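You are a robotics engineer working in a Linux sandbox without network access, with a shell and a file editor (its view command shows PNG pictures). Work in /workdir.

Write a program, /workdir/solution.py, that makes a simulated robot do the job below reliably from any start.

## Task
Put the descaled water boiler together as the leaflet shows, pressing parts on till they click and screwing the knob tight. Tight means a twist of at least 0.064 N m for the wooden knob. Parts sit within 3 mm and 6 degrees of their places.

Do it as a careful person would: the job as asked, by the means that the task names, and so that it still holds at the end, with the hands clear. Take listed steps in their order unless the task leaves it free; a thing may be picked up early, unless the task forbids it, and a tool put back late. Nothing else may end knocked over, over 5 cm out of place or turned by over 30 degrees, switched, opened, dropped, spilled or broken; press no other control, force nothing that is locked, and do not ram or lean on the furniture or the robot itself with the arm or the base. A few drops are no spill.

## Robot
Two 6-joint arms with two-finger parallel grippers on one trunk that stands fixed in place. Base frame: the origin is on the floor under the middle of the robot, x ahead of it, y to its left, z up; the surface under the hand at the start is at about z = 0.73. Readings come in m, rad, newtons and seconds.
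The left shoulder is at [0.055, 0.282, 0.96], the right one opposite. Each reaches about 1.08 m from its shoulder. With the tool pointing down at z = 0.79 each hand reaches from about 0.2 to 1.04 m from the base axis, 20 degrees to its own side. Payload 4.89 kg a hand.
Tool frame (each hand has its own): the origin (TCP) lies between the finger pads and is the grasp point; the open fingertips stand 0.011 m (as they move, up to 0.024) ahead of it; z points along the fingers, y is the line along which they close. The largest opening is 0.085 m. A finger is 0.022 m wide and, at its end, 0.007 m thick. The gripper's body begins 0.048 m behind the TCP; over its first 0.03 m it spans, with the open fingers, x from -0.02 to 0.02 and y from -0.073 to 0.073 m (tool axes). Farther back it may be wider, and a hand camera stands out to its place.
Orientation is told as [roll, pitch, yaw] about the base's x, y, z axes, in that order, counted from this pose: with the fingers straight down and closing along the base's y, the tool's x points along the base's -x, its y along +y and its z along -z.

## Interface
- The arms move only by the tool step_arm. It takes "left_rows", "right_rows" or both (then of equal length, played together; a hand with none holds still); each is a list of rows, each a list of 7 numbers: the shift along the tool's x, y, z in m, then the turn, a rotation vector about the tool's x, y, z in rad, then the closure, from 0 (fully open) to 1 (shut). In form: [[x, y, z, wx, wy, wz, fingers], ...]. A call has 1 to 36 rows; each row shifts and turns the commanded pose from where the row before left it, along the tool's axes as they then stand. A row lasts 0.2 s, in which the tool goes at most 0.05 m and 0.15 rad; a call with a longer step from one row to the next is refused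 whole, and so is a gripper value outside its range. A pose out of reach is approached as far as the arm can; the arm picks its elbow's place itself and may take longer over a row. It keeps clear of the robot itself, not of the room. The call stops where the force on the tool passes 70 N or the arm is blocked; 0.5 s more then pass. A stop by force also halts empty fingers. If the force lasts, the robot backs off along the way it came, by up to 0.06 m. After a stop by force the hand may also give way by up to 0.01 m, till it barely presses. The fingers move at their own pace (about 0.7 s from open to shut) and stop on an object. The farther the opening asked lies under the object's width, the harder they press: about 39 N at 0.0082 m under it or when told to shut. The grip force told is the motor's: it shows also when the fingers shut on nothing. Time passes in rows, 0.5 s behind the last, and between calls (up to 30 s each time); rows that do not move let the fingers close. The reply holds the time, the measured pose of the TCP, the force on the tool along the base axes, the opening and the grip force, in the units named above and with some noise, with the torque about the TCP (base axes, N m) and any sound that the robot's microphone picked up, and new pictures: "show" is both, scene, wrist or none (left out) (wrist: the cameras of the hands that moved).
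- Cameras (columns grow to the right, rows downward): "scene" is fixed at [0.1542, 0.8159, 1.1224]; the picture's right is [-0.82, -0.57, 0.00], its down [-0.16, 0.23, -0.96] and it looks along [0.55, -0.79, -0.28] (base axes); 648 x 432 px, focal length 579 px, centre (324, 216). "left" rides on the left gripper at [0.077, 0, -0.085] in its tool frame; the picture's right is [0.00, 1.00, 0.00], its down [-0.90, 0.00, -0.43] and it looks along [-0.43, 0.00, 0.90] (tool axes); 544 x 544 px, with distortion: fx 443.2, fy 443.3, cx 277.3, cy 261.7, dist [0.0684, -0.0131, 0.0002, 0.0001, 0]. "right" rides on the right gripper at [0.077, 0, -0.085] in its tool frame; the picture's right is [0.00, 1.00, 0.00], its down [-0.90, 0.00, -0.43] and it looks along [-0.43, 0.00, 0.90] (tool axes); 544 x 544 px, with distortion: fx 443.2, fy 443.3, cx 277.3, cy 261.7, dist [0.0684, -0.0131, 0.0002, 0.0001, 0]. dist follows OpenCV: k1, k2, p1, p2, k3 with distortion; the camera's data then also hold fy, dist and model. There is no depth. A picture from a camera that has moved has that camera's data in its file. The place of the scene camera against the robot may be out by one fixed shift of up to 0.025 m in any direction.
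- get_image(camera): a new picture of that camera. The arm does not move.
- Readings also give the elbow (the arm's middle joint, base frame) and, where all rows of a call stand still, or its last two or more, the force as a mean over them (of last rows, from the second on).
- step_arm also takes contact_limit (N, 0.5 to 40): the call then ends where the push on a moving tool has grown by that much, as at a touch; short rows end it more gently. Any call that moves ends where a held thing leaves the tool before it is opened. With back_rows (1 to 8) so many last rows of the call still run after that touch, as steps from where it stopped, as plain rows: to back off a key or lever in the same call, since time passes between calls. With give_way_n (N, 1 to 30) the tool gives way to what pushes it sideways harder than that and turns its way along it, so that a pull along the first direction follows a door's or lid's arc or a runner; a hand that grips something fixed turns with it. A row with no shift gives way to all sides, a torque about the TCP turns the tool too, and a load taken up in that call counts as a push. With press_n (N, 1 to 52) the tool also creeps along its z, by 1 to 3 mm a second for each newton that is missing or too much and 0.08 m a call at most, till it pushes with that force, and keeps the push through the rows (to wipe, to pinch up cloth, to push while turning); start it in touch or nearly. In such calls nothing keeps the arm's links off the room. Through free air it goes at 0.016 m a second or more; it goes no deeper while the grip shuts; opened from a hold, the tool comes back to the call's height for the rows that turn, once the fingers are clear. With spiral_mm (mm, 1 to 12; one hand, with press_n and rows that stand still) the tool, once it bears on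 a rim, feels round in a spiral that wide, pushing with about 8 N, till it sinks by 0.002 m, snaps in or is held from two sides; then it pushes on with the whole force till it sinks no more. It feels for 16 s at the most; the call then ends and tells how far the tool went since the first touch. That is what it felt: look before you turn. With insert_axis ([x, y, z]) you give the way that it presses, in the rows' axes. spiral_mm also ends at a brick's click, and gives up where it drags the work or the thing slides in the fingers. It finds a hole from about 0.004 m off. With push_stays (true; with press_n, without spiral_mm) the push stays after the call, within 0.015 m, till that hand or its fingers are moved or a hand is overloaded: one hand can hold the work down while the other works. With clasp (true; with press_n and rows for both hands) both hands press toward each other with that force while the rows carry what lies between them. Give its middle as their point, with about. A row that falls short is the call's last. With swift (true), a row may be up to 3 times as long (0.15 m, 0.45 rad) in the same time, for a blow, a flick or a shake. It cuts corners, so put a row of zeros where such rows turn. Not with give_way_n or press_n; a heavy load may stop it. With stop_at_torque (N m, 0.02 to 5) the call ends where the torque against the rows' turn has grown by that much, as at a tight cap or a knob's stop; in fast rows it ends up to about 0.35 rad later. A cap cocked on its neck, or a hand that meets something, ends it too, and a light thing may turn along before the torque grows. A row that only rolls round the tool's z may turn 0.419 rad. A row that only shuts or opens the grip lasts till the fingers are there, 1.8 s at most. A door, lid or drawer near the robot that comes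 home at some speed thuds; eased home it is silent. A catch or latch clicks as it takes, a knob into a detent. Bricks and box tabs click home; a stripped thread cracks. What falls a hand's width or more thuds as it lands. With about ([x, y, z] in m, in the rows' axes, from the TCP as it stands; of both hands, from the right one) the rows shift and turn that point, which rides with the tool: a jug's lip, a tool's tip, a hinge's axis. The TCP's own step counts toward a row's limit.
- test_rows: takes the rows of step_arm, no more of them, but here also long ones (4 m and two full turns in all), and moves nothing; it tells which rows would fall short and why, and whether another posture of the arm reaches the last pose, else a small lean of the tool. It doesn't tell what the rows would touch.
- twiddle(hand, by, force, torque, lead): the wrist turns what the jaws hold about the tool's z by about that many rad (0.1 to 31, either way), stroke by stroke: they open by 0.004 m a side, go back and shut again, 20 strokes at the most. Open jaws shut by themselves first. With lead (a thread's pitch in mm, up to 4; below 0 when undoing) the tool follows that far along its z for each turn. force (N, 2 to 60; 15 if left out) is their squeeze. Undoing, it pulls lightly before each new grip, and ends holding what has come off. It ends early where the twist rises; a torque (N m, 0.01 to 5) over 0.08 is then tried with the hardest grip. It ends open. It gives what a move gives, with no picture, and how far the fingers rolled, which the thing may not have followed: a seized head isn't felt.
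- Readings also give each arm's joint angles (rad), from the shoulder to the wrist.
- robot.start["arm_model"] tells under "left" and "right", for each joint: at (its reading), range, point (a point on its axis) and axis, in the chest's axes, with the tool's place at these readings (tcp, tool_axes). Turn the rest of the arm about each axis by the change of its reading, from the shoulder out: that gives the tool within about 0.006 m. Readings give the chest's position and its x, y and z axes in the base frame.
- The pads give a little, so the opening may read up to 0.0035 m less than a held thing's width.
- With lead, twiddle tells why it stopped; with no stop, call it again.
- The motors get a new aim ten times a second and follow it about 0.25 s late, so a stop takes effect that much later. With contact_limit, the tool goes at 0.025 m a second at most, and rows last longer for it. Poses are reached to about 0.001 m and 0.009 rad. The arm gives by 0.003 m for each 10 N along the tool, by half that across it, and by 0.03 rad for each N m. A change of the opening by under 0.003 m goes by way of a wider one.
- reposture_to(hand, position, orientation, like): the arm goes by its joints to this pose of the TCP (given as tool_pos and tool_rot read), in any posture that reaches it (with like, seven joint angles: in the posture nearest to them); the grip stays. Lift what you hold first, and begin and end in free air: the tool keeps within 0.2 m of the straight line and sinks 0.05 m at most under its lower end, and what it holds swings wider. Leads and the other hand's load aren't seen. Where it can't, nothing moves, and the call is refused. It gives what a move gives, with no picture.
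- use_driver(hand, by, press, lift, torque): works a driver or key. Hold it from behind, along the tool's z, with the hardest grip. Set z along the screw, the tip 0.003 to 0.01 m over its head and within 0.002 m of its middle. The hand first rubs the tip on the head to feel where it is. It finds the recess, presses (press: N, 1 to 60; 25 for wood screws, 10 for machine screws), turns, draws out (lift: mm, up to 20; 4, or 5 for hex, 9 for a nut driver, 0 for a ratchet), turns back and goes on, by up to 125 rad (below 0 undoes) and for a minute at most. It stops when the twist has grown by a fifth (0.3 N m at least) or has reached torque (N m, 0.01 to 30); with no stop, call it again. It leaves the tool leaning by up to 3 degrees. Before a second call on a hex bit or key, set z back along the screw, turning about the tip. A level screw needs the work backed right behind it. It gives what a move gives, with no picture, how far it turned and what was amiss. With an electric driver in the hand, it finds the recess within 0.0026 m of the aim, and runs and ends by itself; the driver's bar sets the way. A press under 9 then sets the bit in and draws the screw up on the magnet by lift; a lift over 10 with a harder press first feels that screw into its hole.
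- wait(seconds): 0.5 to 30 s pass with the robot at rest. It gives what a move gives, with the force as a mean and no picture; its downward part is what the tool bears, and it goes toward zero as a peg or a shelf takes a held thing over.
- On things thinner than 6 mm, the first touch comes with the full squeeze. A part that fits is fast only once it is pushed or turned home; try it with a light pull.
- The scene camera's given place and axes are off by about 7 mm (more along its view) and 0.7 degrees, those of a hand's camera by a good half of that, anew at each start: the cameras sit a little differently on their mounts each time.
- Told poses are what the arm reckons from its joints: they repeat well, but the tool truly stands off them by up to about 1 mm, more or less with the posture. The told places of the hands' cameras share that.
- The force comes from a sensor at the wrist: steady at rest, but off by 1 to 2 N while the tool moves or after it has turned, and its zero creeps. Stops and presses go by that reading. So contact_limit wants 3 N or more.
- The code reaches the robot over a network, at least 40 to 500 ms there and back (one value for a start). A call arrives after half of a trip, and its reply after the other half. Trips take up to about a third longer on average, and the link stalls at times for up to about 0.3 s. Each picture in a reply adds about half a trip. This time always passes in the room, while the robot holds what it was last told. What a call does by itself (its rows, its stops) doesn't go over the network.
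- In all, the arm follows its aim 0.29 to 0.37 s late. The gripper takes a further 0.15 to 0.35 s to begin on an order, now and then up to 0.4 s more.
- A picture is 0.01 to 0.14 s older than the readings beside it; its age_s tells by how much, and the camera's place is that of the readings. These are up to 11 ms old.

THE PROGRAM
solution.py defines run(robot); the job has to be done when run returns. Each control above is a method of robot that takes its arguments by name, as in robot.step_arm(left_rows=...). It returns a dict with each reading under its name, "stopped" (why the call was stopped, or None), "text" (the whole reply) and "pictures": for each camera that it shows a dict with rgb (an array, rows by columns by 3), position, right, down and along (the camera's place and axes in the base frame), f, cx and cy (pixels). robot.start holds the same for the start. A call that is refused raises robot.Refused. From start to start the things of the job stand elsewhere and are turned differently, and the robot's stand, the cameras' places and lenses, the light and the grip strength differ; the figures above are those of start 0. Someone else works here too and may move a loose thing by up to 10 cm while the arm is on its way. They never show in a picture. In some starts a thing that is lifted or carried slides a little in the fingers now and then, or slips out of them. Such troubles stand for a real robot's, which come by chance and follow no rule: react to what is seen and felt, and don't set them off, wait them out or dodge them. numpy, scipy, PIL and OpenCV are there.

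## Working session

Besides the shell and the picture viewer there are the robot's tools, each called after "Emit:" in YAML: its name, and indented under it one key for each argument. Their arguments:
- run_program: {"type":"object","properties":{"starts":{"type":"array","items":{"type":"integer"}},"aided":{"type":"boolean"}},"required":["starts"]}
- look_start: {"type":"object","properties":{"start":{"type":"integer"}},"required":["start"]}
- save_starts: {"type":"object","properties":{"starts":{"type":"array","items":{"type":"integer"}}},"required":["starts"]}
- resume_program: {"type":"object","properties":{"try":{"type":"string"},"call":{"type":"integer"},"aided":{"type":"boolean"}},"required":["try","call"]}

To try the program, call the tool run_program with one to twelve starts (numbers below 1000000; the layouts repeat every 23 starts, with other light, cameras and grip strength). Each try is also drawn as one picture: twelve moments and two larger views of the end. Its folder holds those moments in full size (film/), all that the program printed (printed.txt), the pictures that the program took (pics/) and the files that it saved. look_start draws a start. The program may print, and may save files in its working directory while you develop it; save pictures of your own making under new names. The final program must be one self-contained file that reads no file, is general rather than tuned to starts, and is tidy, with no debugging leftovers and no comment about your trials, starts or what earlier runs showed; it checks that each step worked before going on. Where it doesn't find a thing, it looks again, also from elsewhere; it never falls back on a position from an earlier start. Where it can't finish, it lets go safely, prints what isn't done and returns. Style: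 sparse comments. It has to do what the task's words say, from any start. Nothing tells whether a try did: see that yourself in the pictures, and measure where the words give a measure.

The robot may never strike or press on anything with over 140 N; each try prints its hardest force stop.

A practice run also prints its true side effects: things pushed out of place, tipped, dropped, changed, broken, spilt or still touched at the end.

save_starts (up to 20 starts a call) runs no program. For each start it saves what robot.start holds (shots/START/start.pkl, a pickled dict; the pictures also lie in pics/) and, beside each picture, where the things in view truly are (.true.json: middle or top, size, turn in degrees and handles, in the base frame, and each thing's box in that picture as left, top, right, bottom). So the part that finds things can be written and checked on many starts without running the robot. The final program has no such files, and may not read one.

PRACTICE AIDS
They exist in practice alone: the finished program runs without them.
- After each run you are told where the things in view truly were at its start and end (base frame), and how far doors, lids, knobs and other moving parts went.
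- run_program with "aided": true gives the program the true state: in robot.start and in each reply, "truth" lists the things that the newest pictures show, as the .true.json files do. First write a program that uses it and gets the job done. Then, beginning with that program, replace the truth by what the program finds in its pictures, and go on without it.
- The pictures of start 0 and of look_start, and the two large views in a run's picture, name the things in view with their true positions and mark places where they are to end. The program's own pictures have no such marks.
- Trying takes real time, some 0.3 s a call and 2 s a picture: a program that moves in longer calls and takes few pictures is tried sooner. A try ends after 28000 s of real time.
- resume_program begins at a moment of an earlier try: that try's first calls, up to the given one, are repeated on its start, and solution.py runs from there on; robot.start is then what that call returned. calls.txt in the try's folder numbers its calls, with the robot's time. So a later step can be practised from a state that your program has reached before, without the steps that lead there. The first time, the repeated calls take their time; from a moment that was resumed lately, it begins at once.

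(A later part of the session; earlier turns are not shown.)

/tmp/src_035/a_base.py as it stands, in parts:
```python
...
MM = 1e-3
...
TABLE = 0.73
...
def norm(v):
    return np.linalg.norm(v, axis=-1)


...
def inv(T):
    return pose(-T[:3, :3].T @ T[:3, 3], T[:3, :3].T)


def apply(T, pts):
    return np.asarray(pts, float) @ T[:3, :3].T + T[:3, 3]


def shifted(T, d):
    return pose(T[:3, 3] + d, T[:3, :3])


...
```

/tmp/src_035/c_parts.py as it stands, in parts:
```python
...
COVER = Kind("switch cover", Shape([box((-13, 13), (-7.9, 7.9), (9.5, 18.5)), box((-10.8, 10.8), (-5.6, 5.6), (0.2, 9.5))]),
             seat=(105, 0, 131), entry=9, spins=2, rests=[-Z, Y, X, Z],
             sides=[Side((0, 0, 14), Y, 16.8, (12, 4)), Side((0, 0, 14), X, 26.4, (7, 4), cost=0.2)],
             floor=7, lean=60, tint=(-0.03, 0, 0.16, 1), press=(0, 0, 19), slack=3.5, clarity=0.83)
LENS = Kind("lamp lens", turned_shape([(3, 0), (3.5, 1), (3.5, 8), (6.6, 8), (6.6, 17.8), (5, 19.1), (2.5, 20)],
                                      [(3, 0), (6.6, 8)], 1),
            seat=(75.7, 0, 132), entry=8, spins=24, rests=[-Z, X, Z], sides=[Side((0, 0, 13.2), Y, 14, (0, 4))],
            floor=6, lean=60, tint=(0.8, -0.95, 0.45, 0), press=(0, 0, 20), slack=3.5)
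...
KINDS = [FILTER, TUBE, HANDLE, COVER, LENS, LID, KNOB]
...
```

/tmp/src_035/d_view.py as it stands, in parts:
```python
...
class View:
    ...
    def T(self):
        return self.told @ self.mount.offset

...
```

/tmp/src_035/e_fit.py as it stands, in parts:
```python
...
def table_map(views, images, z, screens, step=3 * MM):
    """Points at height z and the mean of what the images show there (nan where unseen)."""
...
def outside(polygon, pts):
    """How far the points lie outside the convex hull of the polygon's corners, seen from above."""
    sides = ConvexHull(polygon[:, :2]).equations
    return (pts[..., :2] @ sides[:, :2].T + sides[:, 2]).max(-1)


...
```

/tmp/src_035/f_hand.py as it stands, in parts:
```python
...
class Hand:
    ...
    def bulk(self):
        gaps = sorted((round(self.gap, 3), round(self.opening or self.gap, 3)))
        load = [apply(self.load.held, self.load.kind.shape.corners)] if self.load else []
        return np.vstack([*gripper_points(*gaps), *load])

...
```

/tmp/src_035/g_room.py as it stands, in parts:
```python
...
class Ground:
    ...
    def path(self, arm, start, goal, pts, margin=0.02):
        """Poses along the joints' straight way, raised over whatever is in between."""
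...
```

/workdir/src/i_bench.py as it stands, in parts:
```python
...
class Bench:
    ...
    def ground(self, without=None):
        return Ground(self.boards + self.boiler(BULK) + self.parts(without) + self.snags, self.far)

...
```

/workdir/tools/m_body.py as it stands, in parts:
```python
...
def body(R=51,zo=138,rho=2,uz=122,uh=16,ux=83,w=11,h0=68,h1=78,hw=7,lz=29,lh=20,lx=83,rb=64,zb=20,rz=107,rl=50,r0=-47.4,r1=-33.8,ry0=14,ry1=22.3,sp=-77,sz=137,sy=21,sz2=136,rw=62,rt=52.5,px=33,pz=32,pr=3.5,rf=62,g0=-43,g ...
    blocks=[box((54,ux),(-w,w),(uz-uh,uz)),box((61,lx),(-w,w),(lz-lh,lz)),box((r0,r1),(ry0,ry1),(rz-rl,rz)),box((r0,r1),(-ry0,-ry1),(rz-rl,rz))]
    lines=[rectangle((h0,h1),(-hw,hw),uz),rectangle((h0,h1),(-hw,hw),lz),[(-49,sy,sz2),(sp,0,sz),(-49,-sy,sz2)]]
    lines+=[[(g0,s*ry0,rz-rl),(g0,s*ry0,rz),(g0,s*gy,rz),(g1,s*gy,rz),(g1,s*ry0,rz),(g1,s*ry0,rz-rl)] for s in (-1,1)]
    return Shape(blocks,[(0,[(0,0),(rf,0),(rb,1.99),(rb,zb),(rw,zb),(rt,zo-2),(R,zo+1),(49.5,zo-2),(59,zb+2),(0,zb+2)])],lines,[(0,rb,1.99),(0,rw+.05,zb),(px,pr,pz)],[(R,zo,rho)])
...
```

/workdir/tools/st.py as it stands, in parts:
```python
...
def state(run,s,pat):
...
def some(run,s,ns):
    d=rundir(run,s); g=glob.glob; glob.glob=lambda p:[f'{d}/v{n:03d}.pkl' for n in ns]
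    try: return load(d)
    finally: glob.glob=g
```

Emit:
run_program:
  starts: [151,152,153,154,155,156,157,158]

```text
start 151: the program ran to its end; ended at 750 s after 235 calls; force stops 0; side effects: none; picture: runs/037_start151/film.png
truly, at the start (base frame, m): water boiler body middle [0.74, -0.018, 0.8], turned -135.0 degrees; scale filter middle [0.563, 0.406, 0.739], turned -56.0 degrees; steam tube middle [0.618, 0.174, 0.789], turned -89.0 degrees; water boiler handle middle [0.689, -0.245, 0.75], turned -90.0 degrees; switch cover middle [0.803, -0.254, 0.747], turned 20.0 degrees; lamp lens middle [0.585, -0.224, 0.748], turned -140.0 degrees; water boiler lid middle [0.74, 0.35, 0.756], turned 105.0 degrees; wooden knob middle [0.721, 0.21, 0.749], turned 117.0 degrees; boiler handle board middle [0.704, -0.297, 0.738], turned -90.0 degrees; boiler lid board middle [0.688, 0.265, 0.744], turned -89.0 degrees
truly, at the end (base frame, m): water boiler body middle [0.737, -0.02, 0.8], turned -144.0 degrees; water boiler handle middle [0.657, -0.078, 0.807], turned -145.0 degrees; switch cover middle [0.652, -0.081, 0.872], turned 36.0 degrees; lamp lens middle [0.677, -0.064, 0.872], turned -104.0 degrees; water boiler lid middle [0.739, -0.019, 0.882], turned 80.0 degrees; wooden knob middle [0.739, -0.019, 0.903], turned 100.0 degrees
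truly, parts that move: kettle lid turns from 0 (shut) to 82 (open) degrees: -0 at the start, -0 to -0 on the way, -0 at the end
fitted 7 pics 68 cpu 73

start 152: the program ran to its end; ended at 722 s after 251 calls; force stops 0; side effects: none; picture: runs/037_start152/film.png
truly, at the start (base frame, m): water boiler body middle [0.593, 0.071, 0.8], turned -86.0 degrees; scale filter middle [0.515, 0.292, 0.742], turned 179.0 degrees; steam tube middle [0.517, 0.245, 0.789], turned -94.0 degrees; water boiler handle middle [0.546, -0.148, 0.75], turned -82.0 degrees; switch cover middle [0.55, -0.256, 0.747], turned 33.0 degrees; lamp lens middle [0.693, -0.251, 0.748], turned -136.0 degrees; water boiler lid middle [0.682, 0.332, 0.756], turned 33.0 degrees; wooden knob middle [0.404, 0.326, 0.741], turned -82.0 degrees; boiler handle board middle [0.568, -0.198, 0.738], turned -82.0 degrees; boiler lid board middle [0.594, 0.329, 0.744], turned -94.0 degrees; cup middle [0.814, -0.067, 0.767], turned -86.0 degrees; kettle lid middle [0.94, -0.256, 0.924], turned to -0.0 degrees (shut 0.0, open 82.0); saucer middle [0.813, -0.05, 0.741], turned -90.0 degrees; water boiler leaflet middle [0.958, 0.273, 0.863], turned -89.0 degrees
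truly, at the end (base frame, m): water boiler body middle [0.592, 0.071, 0.8], turned -93.0 degrees; water boiler handle middle [0.587, -0.027, 0.807], turned -93.0 degrees; switch cover middle [0.587, -0.033, 0.872], turned 87.0 degrees; lamp lens middle [0.588, -0.004, 0.872], turned -49.0 degrees; water boiler lid middle [0.592, 0.072, 0.882], turned 0.0 degrees; wooden knob middle [0.592, 0.072, 0.903], turned -74.0 degrees; boiler lid board middle [0.594, 0.329, 0.744], turned -94.0 degrees
truly, parts that move: kettle lid turns from 0 (shut) to 82 (open) degrees: -0 at the start, -0 to -0 on the way, -0 at the end; kettle switch turns from 0 (shut) to 14 (open) degrees: 0 at the start, 0 to 0 on the way, 0 at the end
fitted 7 pics 73 cpu 88

start 153: the program ran to its end; ended at 858 s after 289 calls; force stops 0; side effects: none; picture: runs/037_start153/film.png
truly, at the start (base frame, m): water boiler body middle [0.8, -0.072, 0.8], turned 172.0 degrees; scale filter middle [0.6, 0.209, 0.742], turned -15.0 degrees; steam tube middle [0.706, 0.092, 0.789], turned -81.0 degrees; water boiler handle middle [0.756, -0.306, 0.75], turned -92.0 degrees; switch cover middle [0.86, -0.409, 0.747], turned 88.0 degrees; lamp lens middle [0.772, -0.381, 0.748], turned 36.0 degrees; water boiler lid middle [0.892, 0.291, 0.755], turned -78.0 degrees; wooden knob middle [0.878, 0.149, 0.749], turned -16.0 degrees; boiler lid board middle [0.761, 0.192, 0.744], turned -81.0 degrees
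truly, at the end (base frame, m): water boiler body middle [0.708, -0.066, 0.8], turned -133.0 degrees; water boiler handle middle [0.641, -0.138, 0.807], turned -132.0 degrees; switch cover middle [0.637, -0.142, 0.872], turned 47.0 degrees; lamp lens middle [0.657, -0.12, 0.872], turned 98.0 degrees; water boiler lid middle [0.709, -0.065, 0.882], turned -122.0 degrees; wooden knob middle [0.709, -0.065, 0.903], turned -45.0 degrees
truly, parts that move: kettle switch turns from 0 (shut) to 14 (open) degrees: 0 at the start, 0 to 0 on the way, 0 at the end; kettle lid turns from 0 (shut) to 82 (open) degrees: -0 at the start, -0 to -0 on the way, -0 at the end
fitted 7 pics 83 cpu 87

start 154: the program ran to its end; ended at 1043 s after 337 calls; force stops 0; side effects: none; picture: runs/037_start154/film.png
truly, at the start (base frame, m): water boiler body middle [0.781, -0.1, 0.8], turned -93.0 degrees; scale filter middle [0.686, 0.244, 0.742], turned -134.0 degrees; steam tube middle [0.679, 0.099, 0.789], turned -92.0 degrees; water boiler handle middle [0.772, -0.327, 0.75], turned -91.0 degrees; switch cover middle [0.899, -0.466, 0.747], turned 65.0 degrees; lamp lens middle [0.716, -0.396, 0.748], turned 101.0 degrees; water boiler lid middle [0.848, 0.13, 0.756], turned 43.0 degrees; wooden knob middle [0.64, 0.063, 0.749], turned 91.0 degrees; boiler handle board middle [0.786, -0.38, 0.738], turned -91.0 degrees; boiler lid board middle [0.752, 0.187, 0.744], turned -92.0 degrees
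truly, at the end (base frame, m): water boiler body middle [0.705, -0.11, 0.8], turned -103.0 degrees; water boiler handle middle [0.683, -0.206, 0.807], turned -103.0 degrees; switch cover middle [0.682, -0.212, 0.872], turned 77.0 degrees; lamp lens middle [0.689, -0.182, 0.872], turned -167.0 degrees; water boiler lid middle [0.705, -0.108, 0.882], turned 16.0 degrees; wooden knob middle [0.705, -0.108, 0.903], turned 82.0 degrees
truly, parts that move: kettle lid turns from 0 (shut) to 82 (open) degrees: -0 at the start, -0 to -0 on the way, -0 at the end
trying again: the fingers met something at the body
trying again: the body has moved
trying again: the lamp lens cannot go on as it is held
fitted 7 pics 103 cpu 132

start 155: the program ran to its end; ended at 792 s after 254 calls; force stops 0; side effects: none; picture: runs/037_start155/film.png
truly, at the start (base frame, m): water boiler body middle [0.701, -0.029, 0.8], turned 78.0 degrees; scale filter middle [0.655, 0.118, 0.742], turned 23.0 degrees; steam tube middle [0.571, 0.174, 0.789], turned -95.0 degrees; water boiler handle middle [0.659, -0.242, 0.75], turned -91.0 degrees; switch cover middle [0.775, -0.217, 0.747], turned -1.0 degrees; lamp lens middle [0.511, -0.236, 0.74], turned 38.0 degrees; water boiler lid middle [0.739, 0.347, 0.756], turned 2.0 degrees; wooden knob middle [0.689, 0.183, 0.749], turned -150.0 degrees; boiler handle board middle [0.674, -0.294, 0.738], turned -91.0 degrees; boiler lid board middle [0.648, 0.258, 0.744], turned -95.0 degrees; water boiler leaflet middle [0.993, 0.192, 0.863], turned -74.0 degrees; cup middle [0.914, -0.167, 0.767], turned -86.0 degrees; saucer middle [0.913, -0.15, 0.741], turned -90.0 degrees
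truly, at the end (base frame, m): water boiler body middle [0.603, -0.024, 0.8], turned -169.0 degrees; water boiler handle middle [0.506, -0.043, 0.807], turned -168.0 degrees; switch cover middle [0.5, -0.044, 0.872], turned 11.0 degrees; lamp lens middle [0.53, -0.038, 0.872], turned 27.0 degrees; water boiler lid middle [0.604, -0.023, 0.882], turned -47.0 degrees; wooden knob middle [0.604, -0.023, 0.903], turned -178.0 degrees
truly, parts that move: kettle lid turns from 0 (shut) to 82 (open) degrees: -0 at the start, -0 to -0 on the way, -0 at the end; kettle switch turns from 0 (shut) to 14 (open) degrees: 0 at the start, 0 to 0 on the way, 0 at the end
fitted 7 pics 73 cpu 93

start 156: the program ran to its end; ended at 722 s after 239 calls; force stops 0; side effects: none; picture: runs/037_start156/film.png
truly, at the start (base frame, m): water boiler body middle [0.654, 0.026, 0.8], turned -114.0 degrees; scale filter middle [0.528, 0.446, 0.739], turned -24.0 degrees; steam tube middle [0.597, 0.203, 0.789], turned -91.0 degrees; water boiler handle middle [0.639, -0.2, 0.75], turned -86.0 degrees; switch cover middle [0.623, -0.353, 0.747], turned -121.0 degrees; lamp lens middle [0.628, -0.282, 0.748], turned 31.0 degrees; water boiler lid middle [0.718, 0.273, 0.756], turned 25.0 degrees; wooden knob middle [0.539, 0.291, 0.749], turned -141.0 degrees; boiler lid board middle [0.668, 0.292, 0.744], turned -91.0 degrees; boiler handle board middle [0.658, -0.25, 0.738], turned -86.0 degrees; water boiler leaflet middle [1.006, 0.257, 0.863], turned -78.0 degrees
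truly, at the end (base frame, m): water boiler body middle [0.655, 0.02, 0.8], turned -116.0 degrees; water boiler handle middle [0.612, -0.069, 0.807], turned -116.0 degrees; switch cover middle [0.609, -0.075, 0.872], turned -116.0 degrees; lamp lens middle [0.622, -0.047, 0.872], turned 92.0 degrees; water boiler lid middle [0.655, 0.021, 0.882], turned -1.0 degrees; wooden knob middle [0.655, 0.021, 0.903], turned -165.0 degrees
truly, parts that move: kettle lid turns from 0 (shut) to 82 (open) degrees: -0 at the start, -0 to -0 on the way, -0 at the end; kettle switch turns from 0 (shut) to 14 (open) degrees: 0 at the start, 0 to 0 on the way, 0 at the end
fitted 7 pics 69 cpu 57

start 157: the program ran to its end; ended at 950 s after 367 calls; force stops 0; side effects: none; picture: runs/037_start157/film.png
truly, at the start (base frame, m): water boiler body middle [0.764, 0.099, 0.8], turned -99.0 degrees; scale filter middle [0.699, 0.307, 0.742], turned 138.0 degrees; steam tube middle [0.634, 0.302, 0.789], turned -92.0 degrees; water boiler handle middle [0.688, -0.113, 0.75], turned -94.0 degrees; switch cover middle [0.797, -0.253, 0.747], turned -37.0 degrees; lamp lens middle [0.613, -0.201, 0.748], turned 68.0 degrees; water boiler lid middle [0.833, 0.284, 0.756], turned 95.0 degrees; wooden knob middle [0.679, 0.268, 0.749], turned 80.0 degrees; boiler lid board middle [0.708, 0.389, 0.744], turned -92.0 degrees; boiler handle board middle [0.7, -0.166, 0.738], turned -94.0 degrees
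truly, at the end (base frame, m): water boiler body middle [0.687, 0.13, 0.8], turned -103.0 degrees; water boiler handle middle [0.665, 0.034, 0.807], turned -103.0 degrees; switch cover middle [0.664, 0.028, 0.872], turned -103.0 degrees; lamp lens middle [0.67, 0.058, 0.872], turned 69.0 degrees; water boiler lid middle [0.688, 0.132, 0.882], turned 82.0 degrees; wooden knob middle [0.688, 0.132, 0.903], turned 104.0 degrees
truly, parts that move: kettle switch turns from 0 (shut) to 14 (open) degrees: 0 at the start, 0 to 0 on the way, 0 at the end; kettle lid turns from 0 (shut) to 82 (open) degrees: -0 at the start, -0 to -0 on the way, -0 at the end
trying again: the scale filter slipped out of the fingers
trying again: the scale filter slipped out of the fingers
trying again: the scale filter slipped out of the fingers
fitted 7 pics 135 cpu 152

start 158: the program ran to its end; ended at 751 s after 236 calls; force stops 0; side effects: none; picture: runs/037_start158/film.png
truly, at the start (base frame, m): water boiler body middle [0.724, 0.026, 0.8], turned -91.0 degrees; scale filter middle [0.773, 0.247, 0.742], turned -58.0 degrees; steam tube middle [0.643, 0.181, 0.789], turned -90.0 degrees; water boiler handle middle [0.688, -0.206, 0.75], turned -88.0 degrees; switch cover middle [0.872, -0.344, 0.743], turned -172.0 degrees; lamp lens middle [0.578, -0.168, 0.748], turned -90.0 degrees; water boiler lid middle [0.852, 0.371, 0.756], turned -106.0 degrees; wooden knob middle [0.768, 0.163, 0.749], turned -124.0 degrees; boiler handle board middle [0.705, -0.258, 0.738], turned -88.0 degrees; boiler lid board middle [0.712, 0.271, 0.744], turned -90.0 degrees; cup middle [0.964, -0.117, 0.767], turned -86.0 degrees
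truly, at the end (base frame, m): water boiler body middle [0.724, 0.026, 0.8], turned -100.0 degrees; water boiler handle middle [0.707, -0.071, 0.807], turned -100.0 degrees; switch cover middle [0.706, -0.077, 0.872], turned -100.0 degrees; lamp lens middle [0.711, -0.048, 0.872], turned -24.0 degrees; water boiler lid middle [0.724, 0.027, 0.882], turned -146.0 degrees; wooden knob middle [0.724, 0.027, 0.903], turned -170.0 degrees
truly, parts that move: kettle lid turns from 0 (shut) to 82 (open) degrees: -0 at the start, -0 to -0 on the way, -0 at the end
fitted 7 pics 71 cpu 60
```

```bash
cd /workdir; ./sm 37; for s in 151 152 153 154 155 156 157 158; do ./lg 37 $s | grep twist | tail -1; done; ./lg 37 154 | awk '/close lamp/{f=1} /close lid/{f=0} f' | cut -c1-160; ./lg 37 154 | head -16;  ./lg 37 157 | awk '/close steam/{exit} 1' | cut -c1-150
```

```text
151 4.5  boards c| ..push c| .push c| ...spiral ....spiral c| .c| .push c| .push push c| ..twiddle twist 
152 9.7  boards c| .push c| .c| ....spiral c| ...c| .push c| .push push c| c| c| ..twiddle twist 
153 10.2  boards c| c| .push c| .c| c| .....spiral cc| .push c| .push c| c| .push push c| ..twiddle twist 
154 12.5  boards TROUBLE boards TROUBLE c| .push c| .push c| c| ...spiral ......push c| .push c| TROUBLE c| .push c| .push push c| ..twiddle twist twist 
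155 9.4  boards c| .push c| .push c| ......spiral ccc| .push c| .push c| .push push c| ..twiddle twist twist 
156 8.3  boards c| ...push c| .c| ...spiral c| ...spiral .push c| .push c| .push push c| ..twiddle twist 
157 7.6  boards c| c| TROUBLE boards c| TROUBLE boards c| TROUBLE boards c| .push c| .c| c| ...spiral c| .c| ......c| .push push c| ..twiddle twist 
158 8.2  boards c| .push c| .c| .push c| c| .push c| .push c| .push push c| ..twiddle twist 
740 twist [0.16, 0.17, 0.18] [0.06, 0.06, 0.07] 
714 twist [0.09, 0.09, 0.11] [-0.02, -0.01, -0.01] 
848 twist [0.13, 0.2, 0.2] [0.0, 0.0, 0.01] 
1034 twist [0.1, 0.09, 0.1] [-0.02, -0.02, -0.02] 
782 twist [0.08, 0.08, 0.03] [-0.04, -0.04, -0.04] 
714 twist [0.11, 0.1, 0.1] [-0.02, -0.02, -0.02] 
942 twist [0.09, 0.12, 0.11] [-0.01, -0.01, -0.01] 
741 twist [0.12, 0.16, 0.11] [0.02, 0.01, 0.02] 
631 close lamp lens 79 [(0.77, 1.0), (0.72, 1.0)] 1 [ 0.7149 -0.3965  0.7377] 0.0 
631 direct lamp lens 0.09
631 plan ('right', array([ 0. ,  0. , 32.2]), array([ 0.,  0., -1.]), array([-0.,  0., -1.]), array([-0.97,  0.26,  0.  ]))
636 hover 81 0.68 [0.  0.1]
648 in hand 82 0.6 [-0.7  0.2 -0.1] [-0. -0. -0.] 
648 body 82 0.6 [ 0.2 -0.5] 0.1
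648 TROUBLE the lamp lens cannot go on as it is held
654 in hand 83 0.69 [ 0.  -0.1  0. ] [ 0.  -0.1  0. ] 
675 close lamp lens 84 [(0.74, 1.0), (0.69, 1.0)] 1 [ 0.7144 -0.396   0.7377] 0.0 
675 direct lamp lens 0.09
675 plan ('right', array([ 0. ,  0. , 32.2]), array([ 0.,  0., -1.]), array([-0.,  0., -1.]), array([-0.97,  0.26,  0.  ]))
682 hover 86 0.66 [-0.1 -0.2]
694 in hand 87 0.58 [-0.4  0.2 -0. ] [-0.  0. -0.] 
694 body 87 0.58 [-0.3  0.2] 0.0
696 in hand 88 0.61 [0.2 0.  0. ] [-0.  0. -0.] 
696 body 88 0.59 [-0.   0.3] -0.1
704 probe [0. 0.] [0.3 0.  1.2] short 1.1 
710 body 89 0.67 [0.2 0. ] 0.0
710 sits 89 0.44 [0.1 0.  2. ] 
718 push 8 -0.7 snap
0 pads 0.84
0 pads 0.92
0 boards ['[ 0.7845 -0.38    0.73  ] -0.9', '[0.7508 0.1865 0.73  ] -1.9'] body 0.67 [ 0.7797 -0.0983  0.73  ] -92.9
83 body 18 0.7 [ 0.6 -0.4] 0.0
110 body 21 0.6 [1.2 0.8] -0.1
110 awkward 7.66
110 arrange right [ 0.7815 -0.098   0.7304] -93.0 [ 0.7178 -0.0343  0.7304] -123.0
127 body 24 0.76 [-1.4 -0.2] -0.0
131 TROUBLE the fingers met something at the body
134 awkward 7.64
134 arrange right [ 0.7801 -0.0982  0.7304] -93.1 [ 0.7164 -0.0345  0.7304] -123.1
140 body 25 0.1 [-3.2 14.4] -9.5
149 body 26 0.11 [-13.9   5.4] 14.4
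156 boards ['[ 0.7846 -0.3806  0.73  ] -0.9', '[0.7509 0.1863 0.73  ] -2.1'] body 0.62 [ 0.7049 -0.1087  0.73  ] -91.2
226 body 46 0.7 [ 0.2 -0.1] -0.2
226 TROUBLE the body has moved
0 pads 0.82
0 pads 0.93
0 boards ['[ 0.6992 -0.168   0.73  ] -3.6', '[0.7075 0.389  0.73  ] -2.3'] body 0.64 [0.7644 0.1005 0.73  ] -98.9
66 body 18 0.64 [ 0.3 -0.8] 0.1
90 body 21 0.6 [0.2 1. ] -0.0
90 awkward 1.47
98 close scale filter 24 [(0.75, 0.4), (0.71, 0.3)] 1 [0.7247 0.2842 0.7406] [137.8  68.8   0. ] 
98 direct scale filter inf
98 detour 2.36 [0.6496 0.5057 0.7396] [-150.    68.8    0. ]
98 plan ('left', array([-18.4,   0. ,  59.9]), array([ 0.97,  0.  , -0.26]), array([-0.08,  0.07, -0.99]), array([-0.74,  0.67,  0.11]))
108 hover 26 0.73 [-0.4  0.3]
117 in hand 27 0.63 [-0.5 -0.1  0. ] [-0.   0.4 -0. ] 
131 close scale filter 28 [(0.69, 0.4), (0.65, 0.3)] 1 [0.6506 0.5065 0.7398] [-149.8   68.8   -0. ] 
131 direct scale filter 0.89
131 plan ('left', array([-8.9,  0. , 66.7]), array([ 0.71,  0.  , -0.71]), array([ 0.35,  0.2 , -0.91]), array([-0.79, -0.46, -0.4 ]))
139 hover 30 0.55 [-0.7 -1. ]
147 TROUBLE the scale filter slipped out of the fingers
153 boards ['[ 0.6993 -0.1679  0.73  ] -3.8', '[0.709  0.3889 0.73  ] -2.4'] body 0.66 [0.6891 0.1302 0.73  ] -96.8
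216 close scale filter 49 [(0.68, 0.0), (0.62, -0.0)] 1 [0.6922 0.5255 0.7555] [-153.3   90.    58.5] 
216 direct scale filter inf
216 detour 4.77 [0.6541 0.4887 0.7396] [180.   68.8   0. ]
216 plan ('left', array([-15.8,  -0. ,  32.8]), array([1., 0., 0.]), array([ 0.38, -0.76, -0.52]), array([ 0.23, -0.47,  0.85]))
216 awkward 0.96
231 hover 51 0.74 [-0.3  0.6]
237 TROUBLE the scale filter slipped out of the fingers
245 boards ['[ 0.699  -0.1678  0.73  ] -3.8', '[0.7089 0.3891 0.73  ] -2.4'] body 0.65 [0.6889 0.1301 0.73  ] -96.8
305 close scale filter 70 [(0.65, 0.0), (0.6, 0.0)] 1 [0.7384 0.5137 0.7554] [158.8  90.   58.5] 
305 direct scale filter inf
305 detour 4.72 [0.6541 0.4887 0.7396] [180.   68.8   0. ]
305 plan ('left', array([-15.8,  -0. ,  32.8]), array([1., 0., 0.]), array([-0.31, -0.8 , -0.52]), array([-0.19, -0.49,  0.85]))
305 awkward 0.96
317 hover 72 0.71 [0.1 0.5]
326 TROUBLE the scale filter slipped out of the fingers
333 boards ['[ 0.6993 -0.1682  0.73  ] -3.7', '[0.7087 0.3891 0.73  ] -2.4'] body 0.63 [0.6889 0.1303 0.73  ] -96.7
392 close scale filter 91 [(0.69, 0.4), (0.65, 0.4)] 1 [0.6672 0.4885 0.7403] [156.8  68.8  -0. ] 
392 direct scale filter 0.91
392 plan ('left', array([-8.9,  0. , 66.7]), array([ 0.71,  0.  , -0.71]), array([ 0.37, -0.16, -0.91]), array([-0.84,  0.36, -0.4 ]))
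398 hover 93 0.64 [-1.1  0.2]
409 in hand 94 0.54 [ 0.1  0.2 -0.1] [-0.  -0.8  0.1] 
409 body 94 0.67 [0.  0.8] -0.0
412 in hand 95 0.57 [ 0.   0.  -0.1] [-0.  -0.1  0. ] 
412 body 95 0.6 [ 0.  -0.1] 0.0
420 probe [0. 0.] [-0.3  1.2 35.1] short 35.2 
426 rails 7.6
435 body 96 0.59 [-0.5 -0.5] 0.1
435 sits 96 0.61 [ 0.  -0.1  0.7] 
442 push 8 0.5 
```

```bash
cd /workdir && cat runs/*/printed.txt | grep "cannot go on" | sort | uniq -c; cat tools/st.py; W=140 ./lg 37 157 139 148;  W=140 ./lg 37 157 231 238; W=140 ./lg 37 157 317 327; head -c 1500 runs/037_start157/calls.txt
```

```text
      1 trying again: the lamp lens cannot go on as it is held
      1 trying again: the lid cannot go on as it is held
"""load a pickled job state offline"""
from L import *
import L, io, sys, types
L.note=lambda *a:print(*a)
for n in ('keep','log_move'): setattr(L,n,lambda *a,**k:None)
L.against_truth=lambda *a:''
class R:
    Refused=KeyError
def state(run,s,pat):
    f=sorted(glob.glob(rundir(run,s)+f'/state_*{pat}*.pk'))[0]
    g=dict(vars(L),robot=R(),views=[],reply=None)
    u=pickle.Unpickler(open(f,'rb')); u.persistent_load=g.__getitem__
    job,extra=u.load()
    for a,v in (('snags',[]),('standing',None)):
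        if not hasattr(job,a): setattr(job,a,v)
    for h in job.hands: h.arm.low[[1,4]]=-0.55,0.5; h.arm.high[[0,4]]=1.0,2.52; h.arm.tried=[]
    return job,extra
def kept(run,s,view,name):
    return [T for j,n,T,o in pickle.load(open(rundir(run,s)+'/kept.pk','rb')) if j==view and name in n][0]
def some(run,s,ns):
    d=rundir(run,s); g=glob.glob; glob.glob=lambda p:[f'{d}/v{n:03d}.pkl' for n in ns]
    try: return load(d)
    finally: glob.glob=g
139    mv l 16  [0.5997 0.4766 0.8024] err [ 0.1 -0.2  0.2] 2 F [-0.  0.  1.] gap 44.6  
139 hover 30 0.55 [-0.7 -1. ]
141    mv l 2 5 [0.5989 0.476  0.7721] err [ 0.1 -0.1 -0.1] 4 F [-0.  0. -0.] gap 44.6  
143    mv l 1  [0.5988 0.476  0.7721] err [-0.  -0.1 -0. ] 1 F [-0.  0.  0.] gap 36.0  
144    mv l 3  [0.5987 0.4761 0.8069] err [-0.1  0.1 -0.2] 1 F [-0.  0. -1.] gap 36.0  
147    mv l 16  [0.7019 0.3597 0.9457] err [-70.2 211.7 -12. ] 964 F [-2.  1.  1.] gap 0.0 row 10 (left hand): the held thing left the tool;
147 TROUBLE the scale filter slipped out of the fingers
148    mv l 1  [0.6999 0.3614 0.9448] err [-2.   1.7 -0.9] 5 F [-3.  0.  1.] gap 10.1  
231    mv l 32  [0.6577 0.5234 0.7941] err [0.8 0.6 0.4] 6 F [-5.  2.  4.] gap 75.2  
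231 hover 51 0.74 [-0.3  0.6]
234    mv l 2 5 [0.657  0.5235 0.7637] err [0.4 0.1 0. ] 2 F [-0.  0.  0.] gap 75.2  
236    mv l 1  [0.6569 0.5234 0.7636] err [ 0.2 -0.  -0.1] 1 F [0. 0. 0.] gap 65.9  
237    mv l 3  [0.6568 0.523  0.7987] err [-0.  -0.4  0. ] 3 F [-0.  0.  0.] gap 25.2 row 3 (left hand): the held thing left the tool; the c
237 TROUBLE the scale filter slipped out of the fingers
317    mv l 27  [0.7132 0.5385 0.7942] err [0.5 0.4 0.6] 7 F [ 3. -0. -3.] gap 75.2  
317 hover 72 0.71 [0.1 0.5]
320    mv l 2 5 [0.7125 0.5393 0.7644] err [-0.2  0.8  0.8] 7 F [-0. -0.  0.] gap 75.2  
322    mv l 1  [0.7125 0.5394 0.7645] err [-0.1  0.6  0.6] 3 F [-0. -0. -0.] gap 65.2  
323    mv l 3  [0.7125 0.5393 0.7991] err [-0.1  0.2 -0.1] 2 F [ 0. -0. -0.] gap 65.2  
326    mv l 11  [0.6307 0.4887 0.7926] err [1.1 0.3 5.4] 22 F [3. 1. 1.] gap 19.4 row 11 (left hand): the held thing left the tool; the comm
326 TROUBLE the scale filter slipped out of the fingers
1 2.4 s step_arm
2 2.5 s get_image
3 2.7 s get_image
4 4.7 s step_arm
5 4.8 s get_image
6 5.0 s get_image
7 7.0 s step_arm
8 7.1 s get_image
9 7.3 s get_image
10 8.9 s step_arm
11 9.0 s get_image
12 9.2 s get_image
13 12.0 s step_arm
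14 12.1 s get_image
15 12.5 s get_image
16 14.5 s step_arm
17 14.6 s get_image
18 14.8 s get_image
19 17.4 s step_arm
20 17.5 s get_image
21 17.6 s get_image
22 19.5 s step_arm
23 19.6 s get_image
24 19.8 s get_image
25 21.9 s step_arm
26 22.0 s get_image
27 22.1 s get_image
28 51.5 s step_arm
29 54.8 s step_arm
30 54.9 s get_image
31 59.1 s step_arm
32 59.2 s get_image
33 66.3 s step_arm
34 66.4 s get_image
35 73.1 s step_arm
36 78.4 s step_arm
37 78.5 s get_image
38 82.8 s step_arm
39 82.9 s get_image
40 90.0 s step_arm
41 90.1 s get_image
42 93.4 s step_arm
43 93.5 s get_image
44 97.8 s step_arm
45 97.8 s get_image
46 108.0 s step_arm
47 108.1 s get_image
48 110.2 s step_arm
49 111.9 s step_arm
50 113.3 s step_arm
51 117.3 s step_arm
52 117.5 s get_image
53 118.6 s step_arm
54 121.7 s step_arm
55 123.1 s step_arm
56 124.4 s step_arm
57 126.7 s step_arm
58 126.8 s get_image
59 131.1 s step_arm
60 131.2 s get_image
61 138.6 s step_arm
62 138.7 s get_image
63 140.8 s step_arm
64 143.1 s step_arm
65 144.5 s step_arm
66 147.0 s step_arm
67 148.4 s step_arm
68 149.8 s step_arm
69 153.2 s step_arm
70 156.6 s step_arm
71 156.7 s get_image
72 156.9 s get_image
73 159.7 s step_arm
74 159.8 s get_image
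75 159.9 s get_image
76 162.8 s step_arm
77 162.9 s 
```

View /workdir/runs/037_start157/film.png

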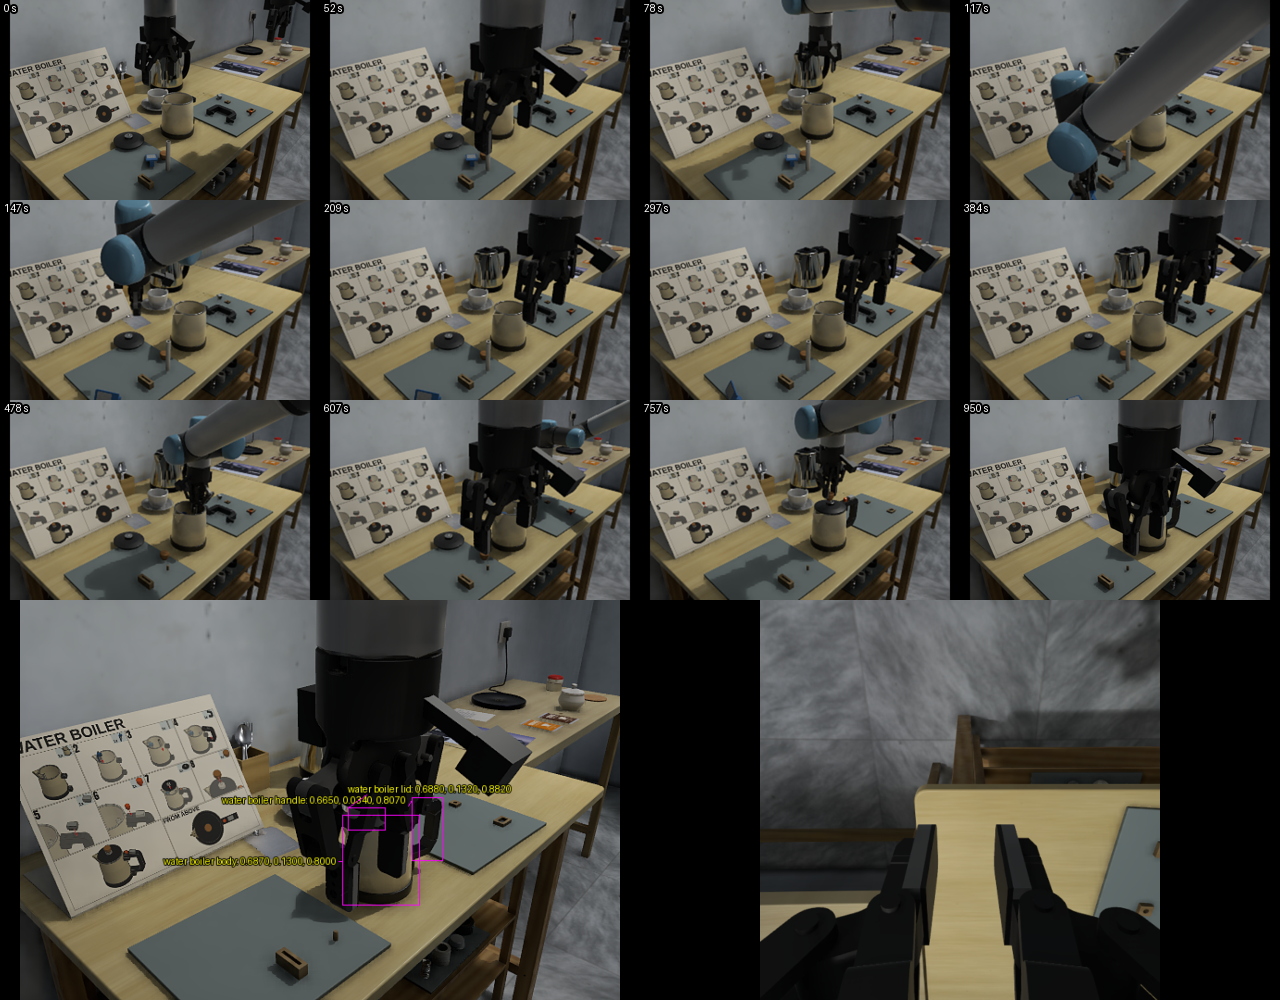

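```bash
cd /workdir && cat > /tmp/carry.py <<'EOF'
from st import *
import multiprocessing as mp
L.note=lambda *a:None
def work(a):
    run,s=a; out=[]
    for kind in KINDS:
        tag=kind.name.split()[-1]
        try: job,(hand,seat)=state(run,s,'insert_'+tag)
        except IndexError: continue
        load=hand.load
        start=shifted(load.origin@inv(load.held),0.035*Z)
        high=max(0.16 - apply(seat, kind.shape.corners)[:, 2].min(), kind.entry + 0.03)
        goal=job.body@shifted(seat,(kind.aside,0,high))@inv(load.held)
        P=np.array([apply(T@load.held,kind.shape.middle) for T in job.ground().path(hand.arm,start,goal,hand.bulk())])
        e=-outside(job.table,P)
        mouth=(norm((P-job.body[:3,3])[:,:2])<0.055).sum()
        out.append(f"{tag[:3]}:{len(P)} e{e[0]*100:.0f}>{e.min()*100:.0f} f{(P[:,0].max()-job.far)*100:.0f}"+(f" M{mouth}" if kind in (COVER,LENS) and mouth else ''))
    return s,out,job.table[:,:2].min(0).round(2),job.table[:,:2].max(0).round(2)
if __name__=='__main__':
    A=[(r,d.split('start')[-1]) for r in (33,34,35,37) for d in sorted(glob.glob(f'/workdir/runs/0{r}_start*'))]
    with mp.Pool(2) as p:
        for s,o,a,b in p.map(work,A): print(s,' | '.join(o),a,b)
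EOF
time OMP_NUM_THREADS=1 ./py /tmp/carry.py
```

```text
127 fil:15 e-2>-2 f-11 | tub:19 e9>9 f-19 | han:17 e19>3 f-12 | cov:18 e23>4 f-1 | len:7 e10>7 f-21 | lid:10 e20>13 f0 | kno:9 e9>9 f-17 [ 0.51 -0.7 ] [1.05 0.43]
128 fil:17 e-15>-15 f-6 | tub:17 e7>7 f-11 | han:16 e17>13 f-12 | cov:9 e25>14 f-2 | len:8 e7>7 f-14 | lid:13 e1>1 f-5 | kno:9 e10>10 f-7 [ 0.52 -0.7 ] [1.05 0.43]
129 fil:17 e14>14 f-12 | tub:13 e15>15 f-12 | han:14 e18>18 f-9 | cov:11 e16>16 f-10 | len:14 e33>23 f-2 | lid:10 e20>20 f-3 | kno:9 e9>9 f-12 [ 0.36 -0.7 ] [1.05 0.53]
130 fil:18 e8>8 f-16 | tub:17 e15>14 f-18 | han:16 e11>7 f-23 | cov:12 e19>9 f-4 | len:11 e22>11 f-12 | lid:11 e9>9 f-17 | kno:10 e17>16 f-2 [ 0.56 -0.7 ] [1.05 0.39]
131 fil:11 e12>12 f-16 | tub:16 e12>12 f-19 | han:15 e13>9 f-20 | cov:13 e15>11 f0 | len:12 e16>12 f-18 | lid:8 e20>16 f-5 | kno:7 e8>8 f-18 [ 0.56 -0.7 ] [1.05 0.39]
132 fil:25 e19>17 f-12 | tub:21 e11>11 f-20 | han:18 e19>2 f-13 | cov:11 e27>4 f-1 | len:8 e5>5 f-25 | lid:13 e9>9 f-5 | kno:9 e23>14 f-10 [ 0.46 -0.7 ] [1.05 0.43]
133 fil:18 e1>1 f-12 | tub:15 e13>13 f-15 | han:15 e17>14 f-13 | cov:11 e16>14 f-15 | len:11 e16>16 f-15 | lid:10 e21>19 f-7 | kno:11 e7>7 f-14 [ 0.46 -0.7 ] [1.05 0.49]
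134 fil:14 e10>10 f-6 | tub:15 e12>12 f-7 | han:15 e8>8 f-9 | cov:10 e25>23 f-3 | len:27 e10>10 f-8 | lid:8 e21>21 f-0 | kno:8 e16>16 f-7 [ 0.51 -0.7 ] [1.05 0.58]
135 fil:13 e24>21 f-6 | tub:12 e12>12 f-11 | han:14 e17>17 f-7 | cov:23 e13>13 f-12 | len:12 e6>6 f-11 | lid:12 e11>11 f2 | kno:8 e25>21 f-7 [ 0.51 -0.7 ] [1.05 0.48]
136 fil:23 e24>19 f-8 | tub:20 e13>13 f-18 | han:16 e10>7 f-23 | cov:11 e24>9 f-10 | len:11 e22>11 f-12 | lid:13 e6>6 f-3 | kno:11 e13>13 f-15 [ 0.56 -0.7 ] [1.05 0.58]
137 fil:17 e8>8 f-7 | tub:21 e12>11 f-20 | han:18 e19>2 f-14 | cov:28 e20>4 f-12 | len:13 e6>6 f-22 | lid:11 e15>14 f1 | kno:8 e10>10 f-18 [ 0.52 -0.7 ] [1.05 0.43]
138 fil:18 e8>8 f-9 | tub:12 e11>11 f-9 | han:14 e18>18 f-6 | cov:11 e22>22 f-7 | len:14 e30>23 f-3 | lid:12 e14>14 f-3 | kno:13 e13>13 f-7 [ 0.39 -0.7 ] [1.05 0.48]
139 fil:24 e19>19 f-8 | tub:12 e12>12 f-8 | han:14 e19>19 f-7 | cov:12 e8>8 f-8 | len:15 e30>25 f-3 | lid:12 e11>11 f-2 | kno:12 e13>13 f-7 [ 0.39 -0.7 ] [1.05 0.48]
140 fil:17 e6>6 f-5 | tub:8 e16>16 f-16 | han:18 e18>7 f-15 | cov:22 e27>9 f-3 | len:13 e25>12 f-0 | lid:12 e13>13 f-1 | kno:10 e22>18 f-11 [ 0.47 -0.64] [1.05 0.58]
141 fil:21 e11>11 f-7 | tub:16 e15>15 f-13 | han:15 e12>12 f-16 | cov:25 e5>5 f-16 | len:11 e11>11 f-15 | lid:8 e25>23 f-10 | kno:12 e13>13 f-11 [ 0.51 -0.7 ] [1.05 0.58]
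142 fil:14 e4>4 f-2 | tub:20 e13>13 f-17 | han:18 e16>5 f-15 | cov:21 e13>7 f-18 | len:9 e8>8 f-21 | lid:9 e22>17 f1 | kno:11 e9>9 f-14 [ 0.47 -0.7 ] [1.05 0.48]
143 fil:22 e-2>-2 f-11 | tub:8 e8>8 f-14 | han:22 e18>18 f-7 | cov:13 e16>16 f-7 | len:15 e16>16 f-8 | lid:9 e15>14 f-11 | kno:10 e3>3 f-16 [ 0.47 -0.7 ] [1.05 0.39]
144 fil:13 e9>9 f-18 | tub:18 e16>12 f-17 | han:16 e16>6 f-17 | cov:17 e19>8 f-14 | len:12 e24>9 f-5 | lid:12 e13>13 f-2 | kno:10 e8>8 f-19 [ 0.51 -0.7 ] [1.05 0.48]
145 fil:20 e21>17 f-10 | tub:20 e12>12 f-18 | han:17 e18>5 f-14 | cov:14 e17>7 f-15 | len:13 e20>9 f2 | lid:14 e7>7 f-15 | kno:10 e24>15 f-5 [ 0.51 -0.7 ] [1.05 0.48]
146 fil:27 e25>19 f-6 | tub:10 e10>10 f-6 | han:18 e19>19 f3 | cov:22 e10>10 f1 | len:10 e23>23 f-2 [ 0.38 -0.7 ] [1.05 0.43]
147 fil:18 e22>22 f-6 | tub:13 e10>10 f-5 | han:14 e17>17 f-3 | cov:18 e6>6 f-5 | len:9 e27>25 f-3 | lid:13 e11>11 f-4 | kno:9 e16>16 f-6 [ 0.37 -0.7 ] [1.05 0.53]
148 fil:22 e13>13 f-5 | tub:18 e2>2 f-13 | han:17 e16>12 f-14 | cov:9 e26>13 f-5 | len:11 e7>7 f-15 | lid:13 e-5>-5 f-10 | kno:9 e11>11 f-9 [ 0.47 -0.7 ] [1.05 0.53]
149 fil:15 e6>6 f-5 | tub:9 e11>11 f-11 | han:18 e16>11 f-15 | cov:16 e25>13 f2 | len:16 e4>4 f-15 | lid:14 e7>7 f-5 | kno:8 e23>22 f-1 [ 0.47 -0.7 ] [1.05 0.58]
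150 fil:16 e0>0 f-7 | tub:8 e10>10 f-16 | han:19 e19>5 f-12 | cov:11 e23>8 f-1 M1 | len:7 e10>10 f-19 | lid:10 e20>18 f0 | kno:8 e10>10 f-13 [ 0.51 -0.7 ] [1.05 0.43]
151 fil:17 e2>2 f-6 | tub:18 e10>10 f-11 | han:17 e17>13 f-12 | cov:9 e24>14 f-2 | len:8 e7>7 f-14 | lid:13 e8>8 f-5 | kno:9 e20>20 f-7 [ 0.52 -0.7 ] [1.05 0.43]
152 fil:17 e14>14 f-12 | tub:13 e14>14 f-11 | han:14 e17>17 f-9 | cov:10 e18>18 f-11 | len:14 e32>22 f-2 | lid:10 e20>20 f-3 | kno:9 e8>8 f-12 [ 0.37 -0.7 ] [1.05 0.53]
153 fil:14 e9>9 f-12 | tub:17 e15>14 f-18 | han:15 e12>8 f-22 | cov:13 e19>9 f-4 | len:11 e22>11 f-12 | lid:12 e9>9 f-17 | kno:10 e17>15 f-2 [ 0.54 -0.7 ] [1.05 0.39]
154 fil:13 e12>12 f-19 | tub:18 e12>12 f-19 | han:15 e12>12 f-16 | cov:11 e15>14 f0 | len:15 e16>14 f-18 | lid:10 e20>15 f-5 | kno:8 e8>8 f-19 [ 0.56 -0.7 ] [1.05 0.39]
155 fil:25 e18>16 f-12 | tub:21 e10>10 f-20 | han:18 e19>1 f-13 | cov:11 e27>3 f-2 | len:9 e4>4 f-25 | lid:13 e9>9 f-5 | kno:9 e21>13 f-10 [ 0.47 -0.7 ] [1.05 0.43]
156 fil:17 e1>1 f-12 | tub:15 e13>13 f-15 | han:15 e18>14 f-13 | cov:11 e16>15 f-15 | len:11 e17>16 f-15 | lid:10 e21>19 f-7 | kno:11 e7>7 f-14 [ 0.46 -0.7 ] [1.05 0.48]
157 fil:19 e8>8 f-13 | tub:15 e11>11 f-15 | han:15 e8>8 f-15 | cov:11 e25>16 f-4 | len:10 e9>9 f-15 | lid:9 e21>17 f-0 | kno:8 e16>16 f-14 [ 0.52 -0.7 ] [1.05 0.58]
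158 fil:13 e23>21 f-6 | tub:12 e12>12 f-11 | han:14 e17>17 f-7 | cov:23 e13>13 f-11 | len:12 e6>6 f-11 | lid:12 e11>11 f1 | kno:8 e25>21 f-7 [ 0.51 -0.7 ] [1.05 0.48]
real	0m3.367s
user	0m4.930s
sys	0m0.430s
```

```bash
cd /workdir && ./lg 33 128 | grep "close scale\|boards" | cut -c1-150; ./lg 35 148 | grep "close lid\|boards" | cut -c1-150; cat > /tmp/tb.py <<'EOF'
from st import *
ims=[]
for run,s in ((33,128),(35,148)):
    job,_=state(run,s,'attempt_filter'); V=some(run,s,range(18))
    ch=[table_map(V,[v.rgb[...,c].astype(np.float32) for v in V],TABLE,(),2*MM) for c in (2,1,0)]
    im=np.uint8(np.nan_to_num(np.dstack([c[1] for c in ch]))).copy()
    h=cv2.convexHull(np.int32((job.table[:,:2]-(0.25,-0.7))[:,::-1]/0.002)); cv2.polylines(im,[h],True,(0,255,0),1)
    ims.append(im[::-1,::-1])
cv2.imwrite('/workdir/v/a.png',np.hstack(ims))
EOF
./py /tmp/tb.py
```

```text
0 boards ['[ 0.7041 -0.296   0.73  ] 0.6', '[0.6861 0.2655 0.73  ] 0.8'] body 0.72 [ 0.7411 -0.016   0.73  ] -135.3
114 close scale filter 24 [(0.69, 0.5), (0.67, 0.5)] 1 [0.5451 0.4337 0.7318] [-55.9  60.2   1. ] 
319 boards ['[0.6876 0.2645 0.73  ] 0.8', '[ 0.704  -0.2964  0.73  ] 0.7'] body 0.66 [ 0.7406 -0.017   0.73  ] -135.6
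540 boards ['[0.6875 0.264  0.73  ] 0.8', '[ 0.704  -0.2961  0.73  ] 0.6'] body 0.61 [ 0.7387 -0.0195  0.73  ] -135.2
0 boards ['[ 0.6547 -0.2207  0.73  ] 8.9', '[0.6444 0.3646 0.73  ] -4.4'] body 0.63 [0.6584 0.0878 0.73  ] 24.6
511 close lid 59 [(0.68, 1.0), (0.62, 1.0)] 1 [0.6043 0.4339 0.7381] -0.0 
```

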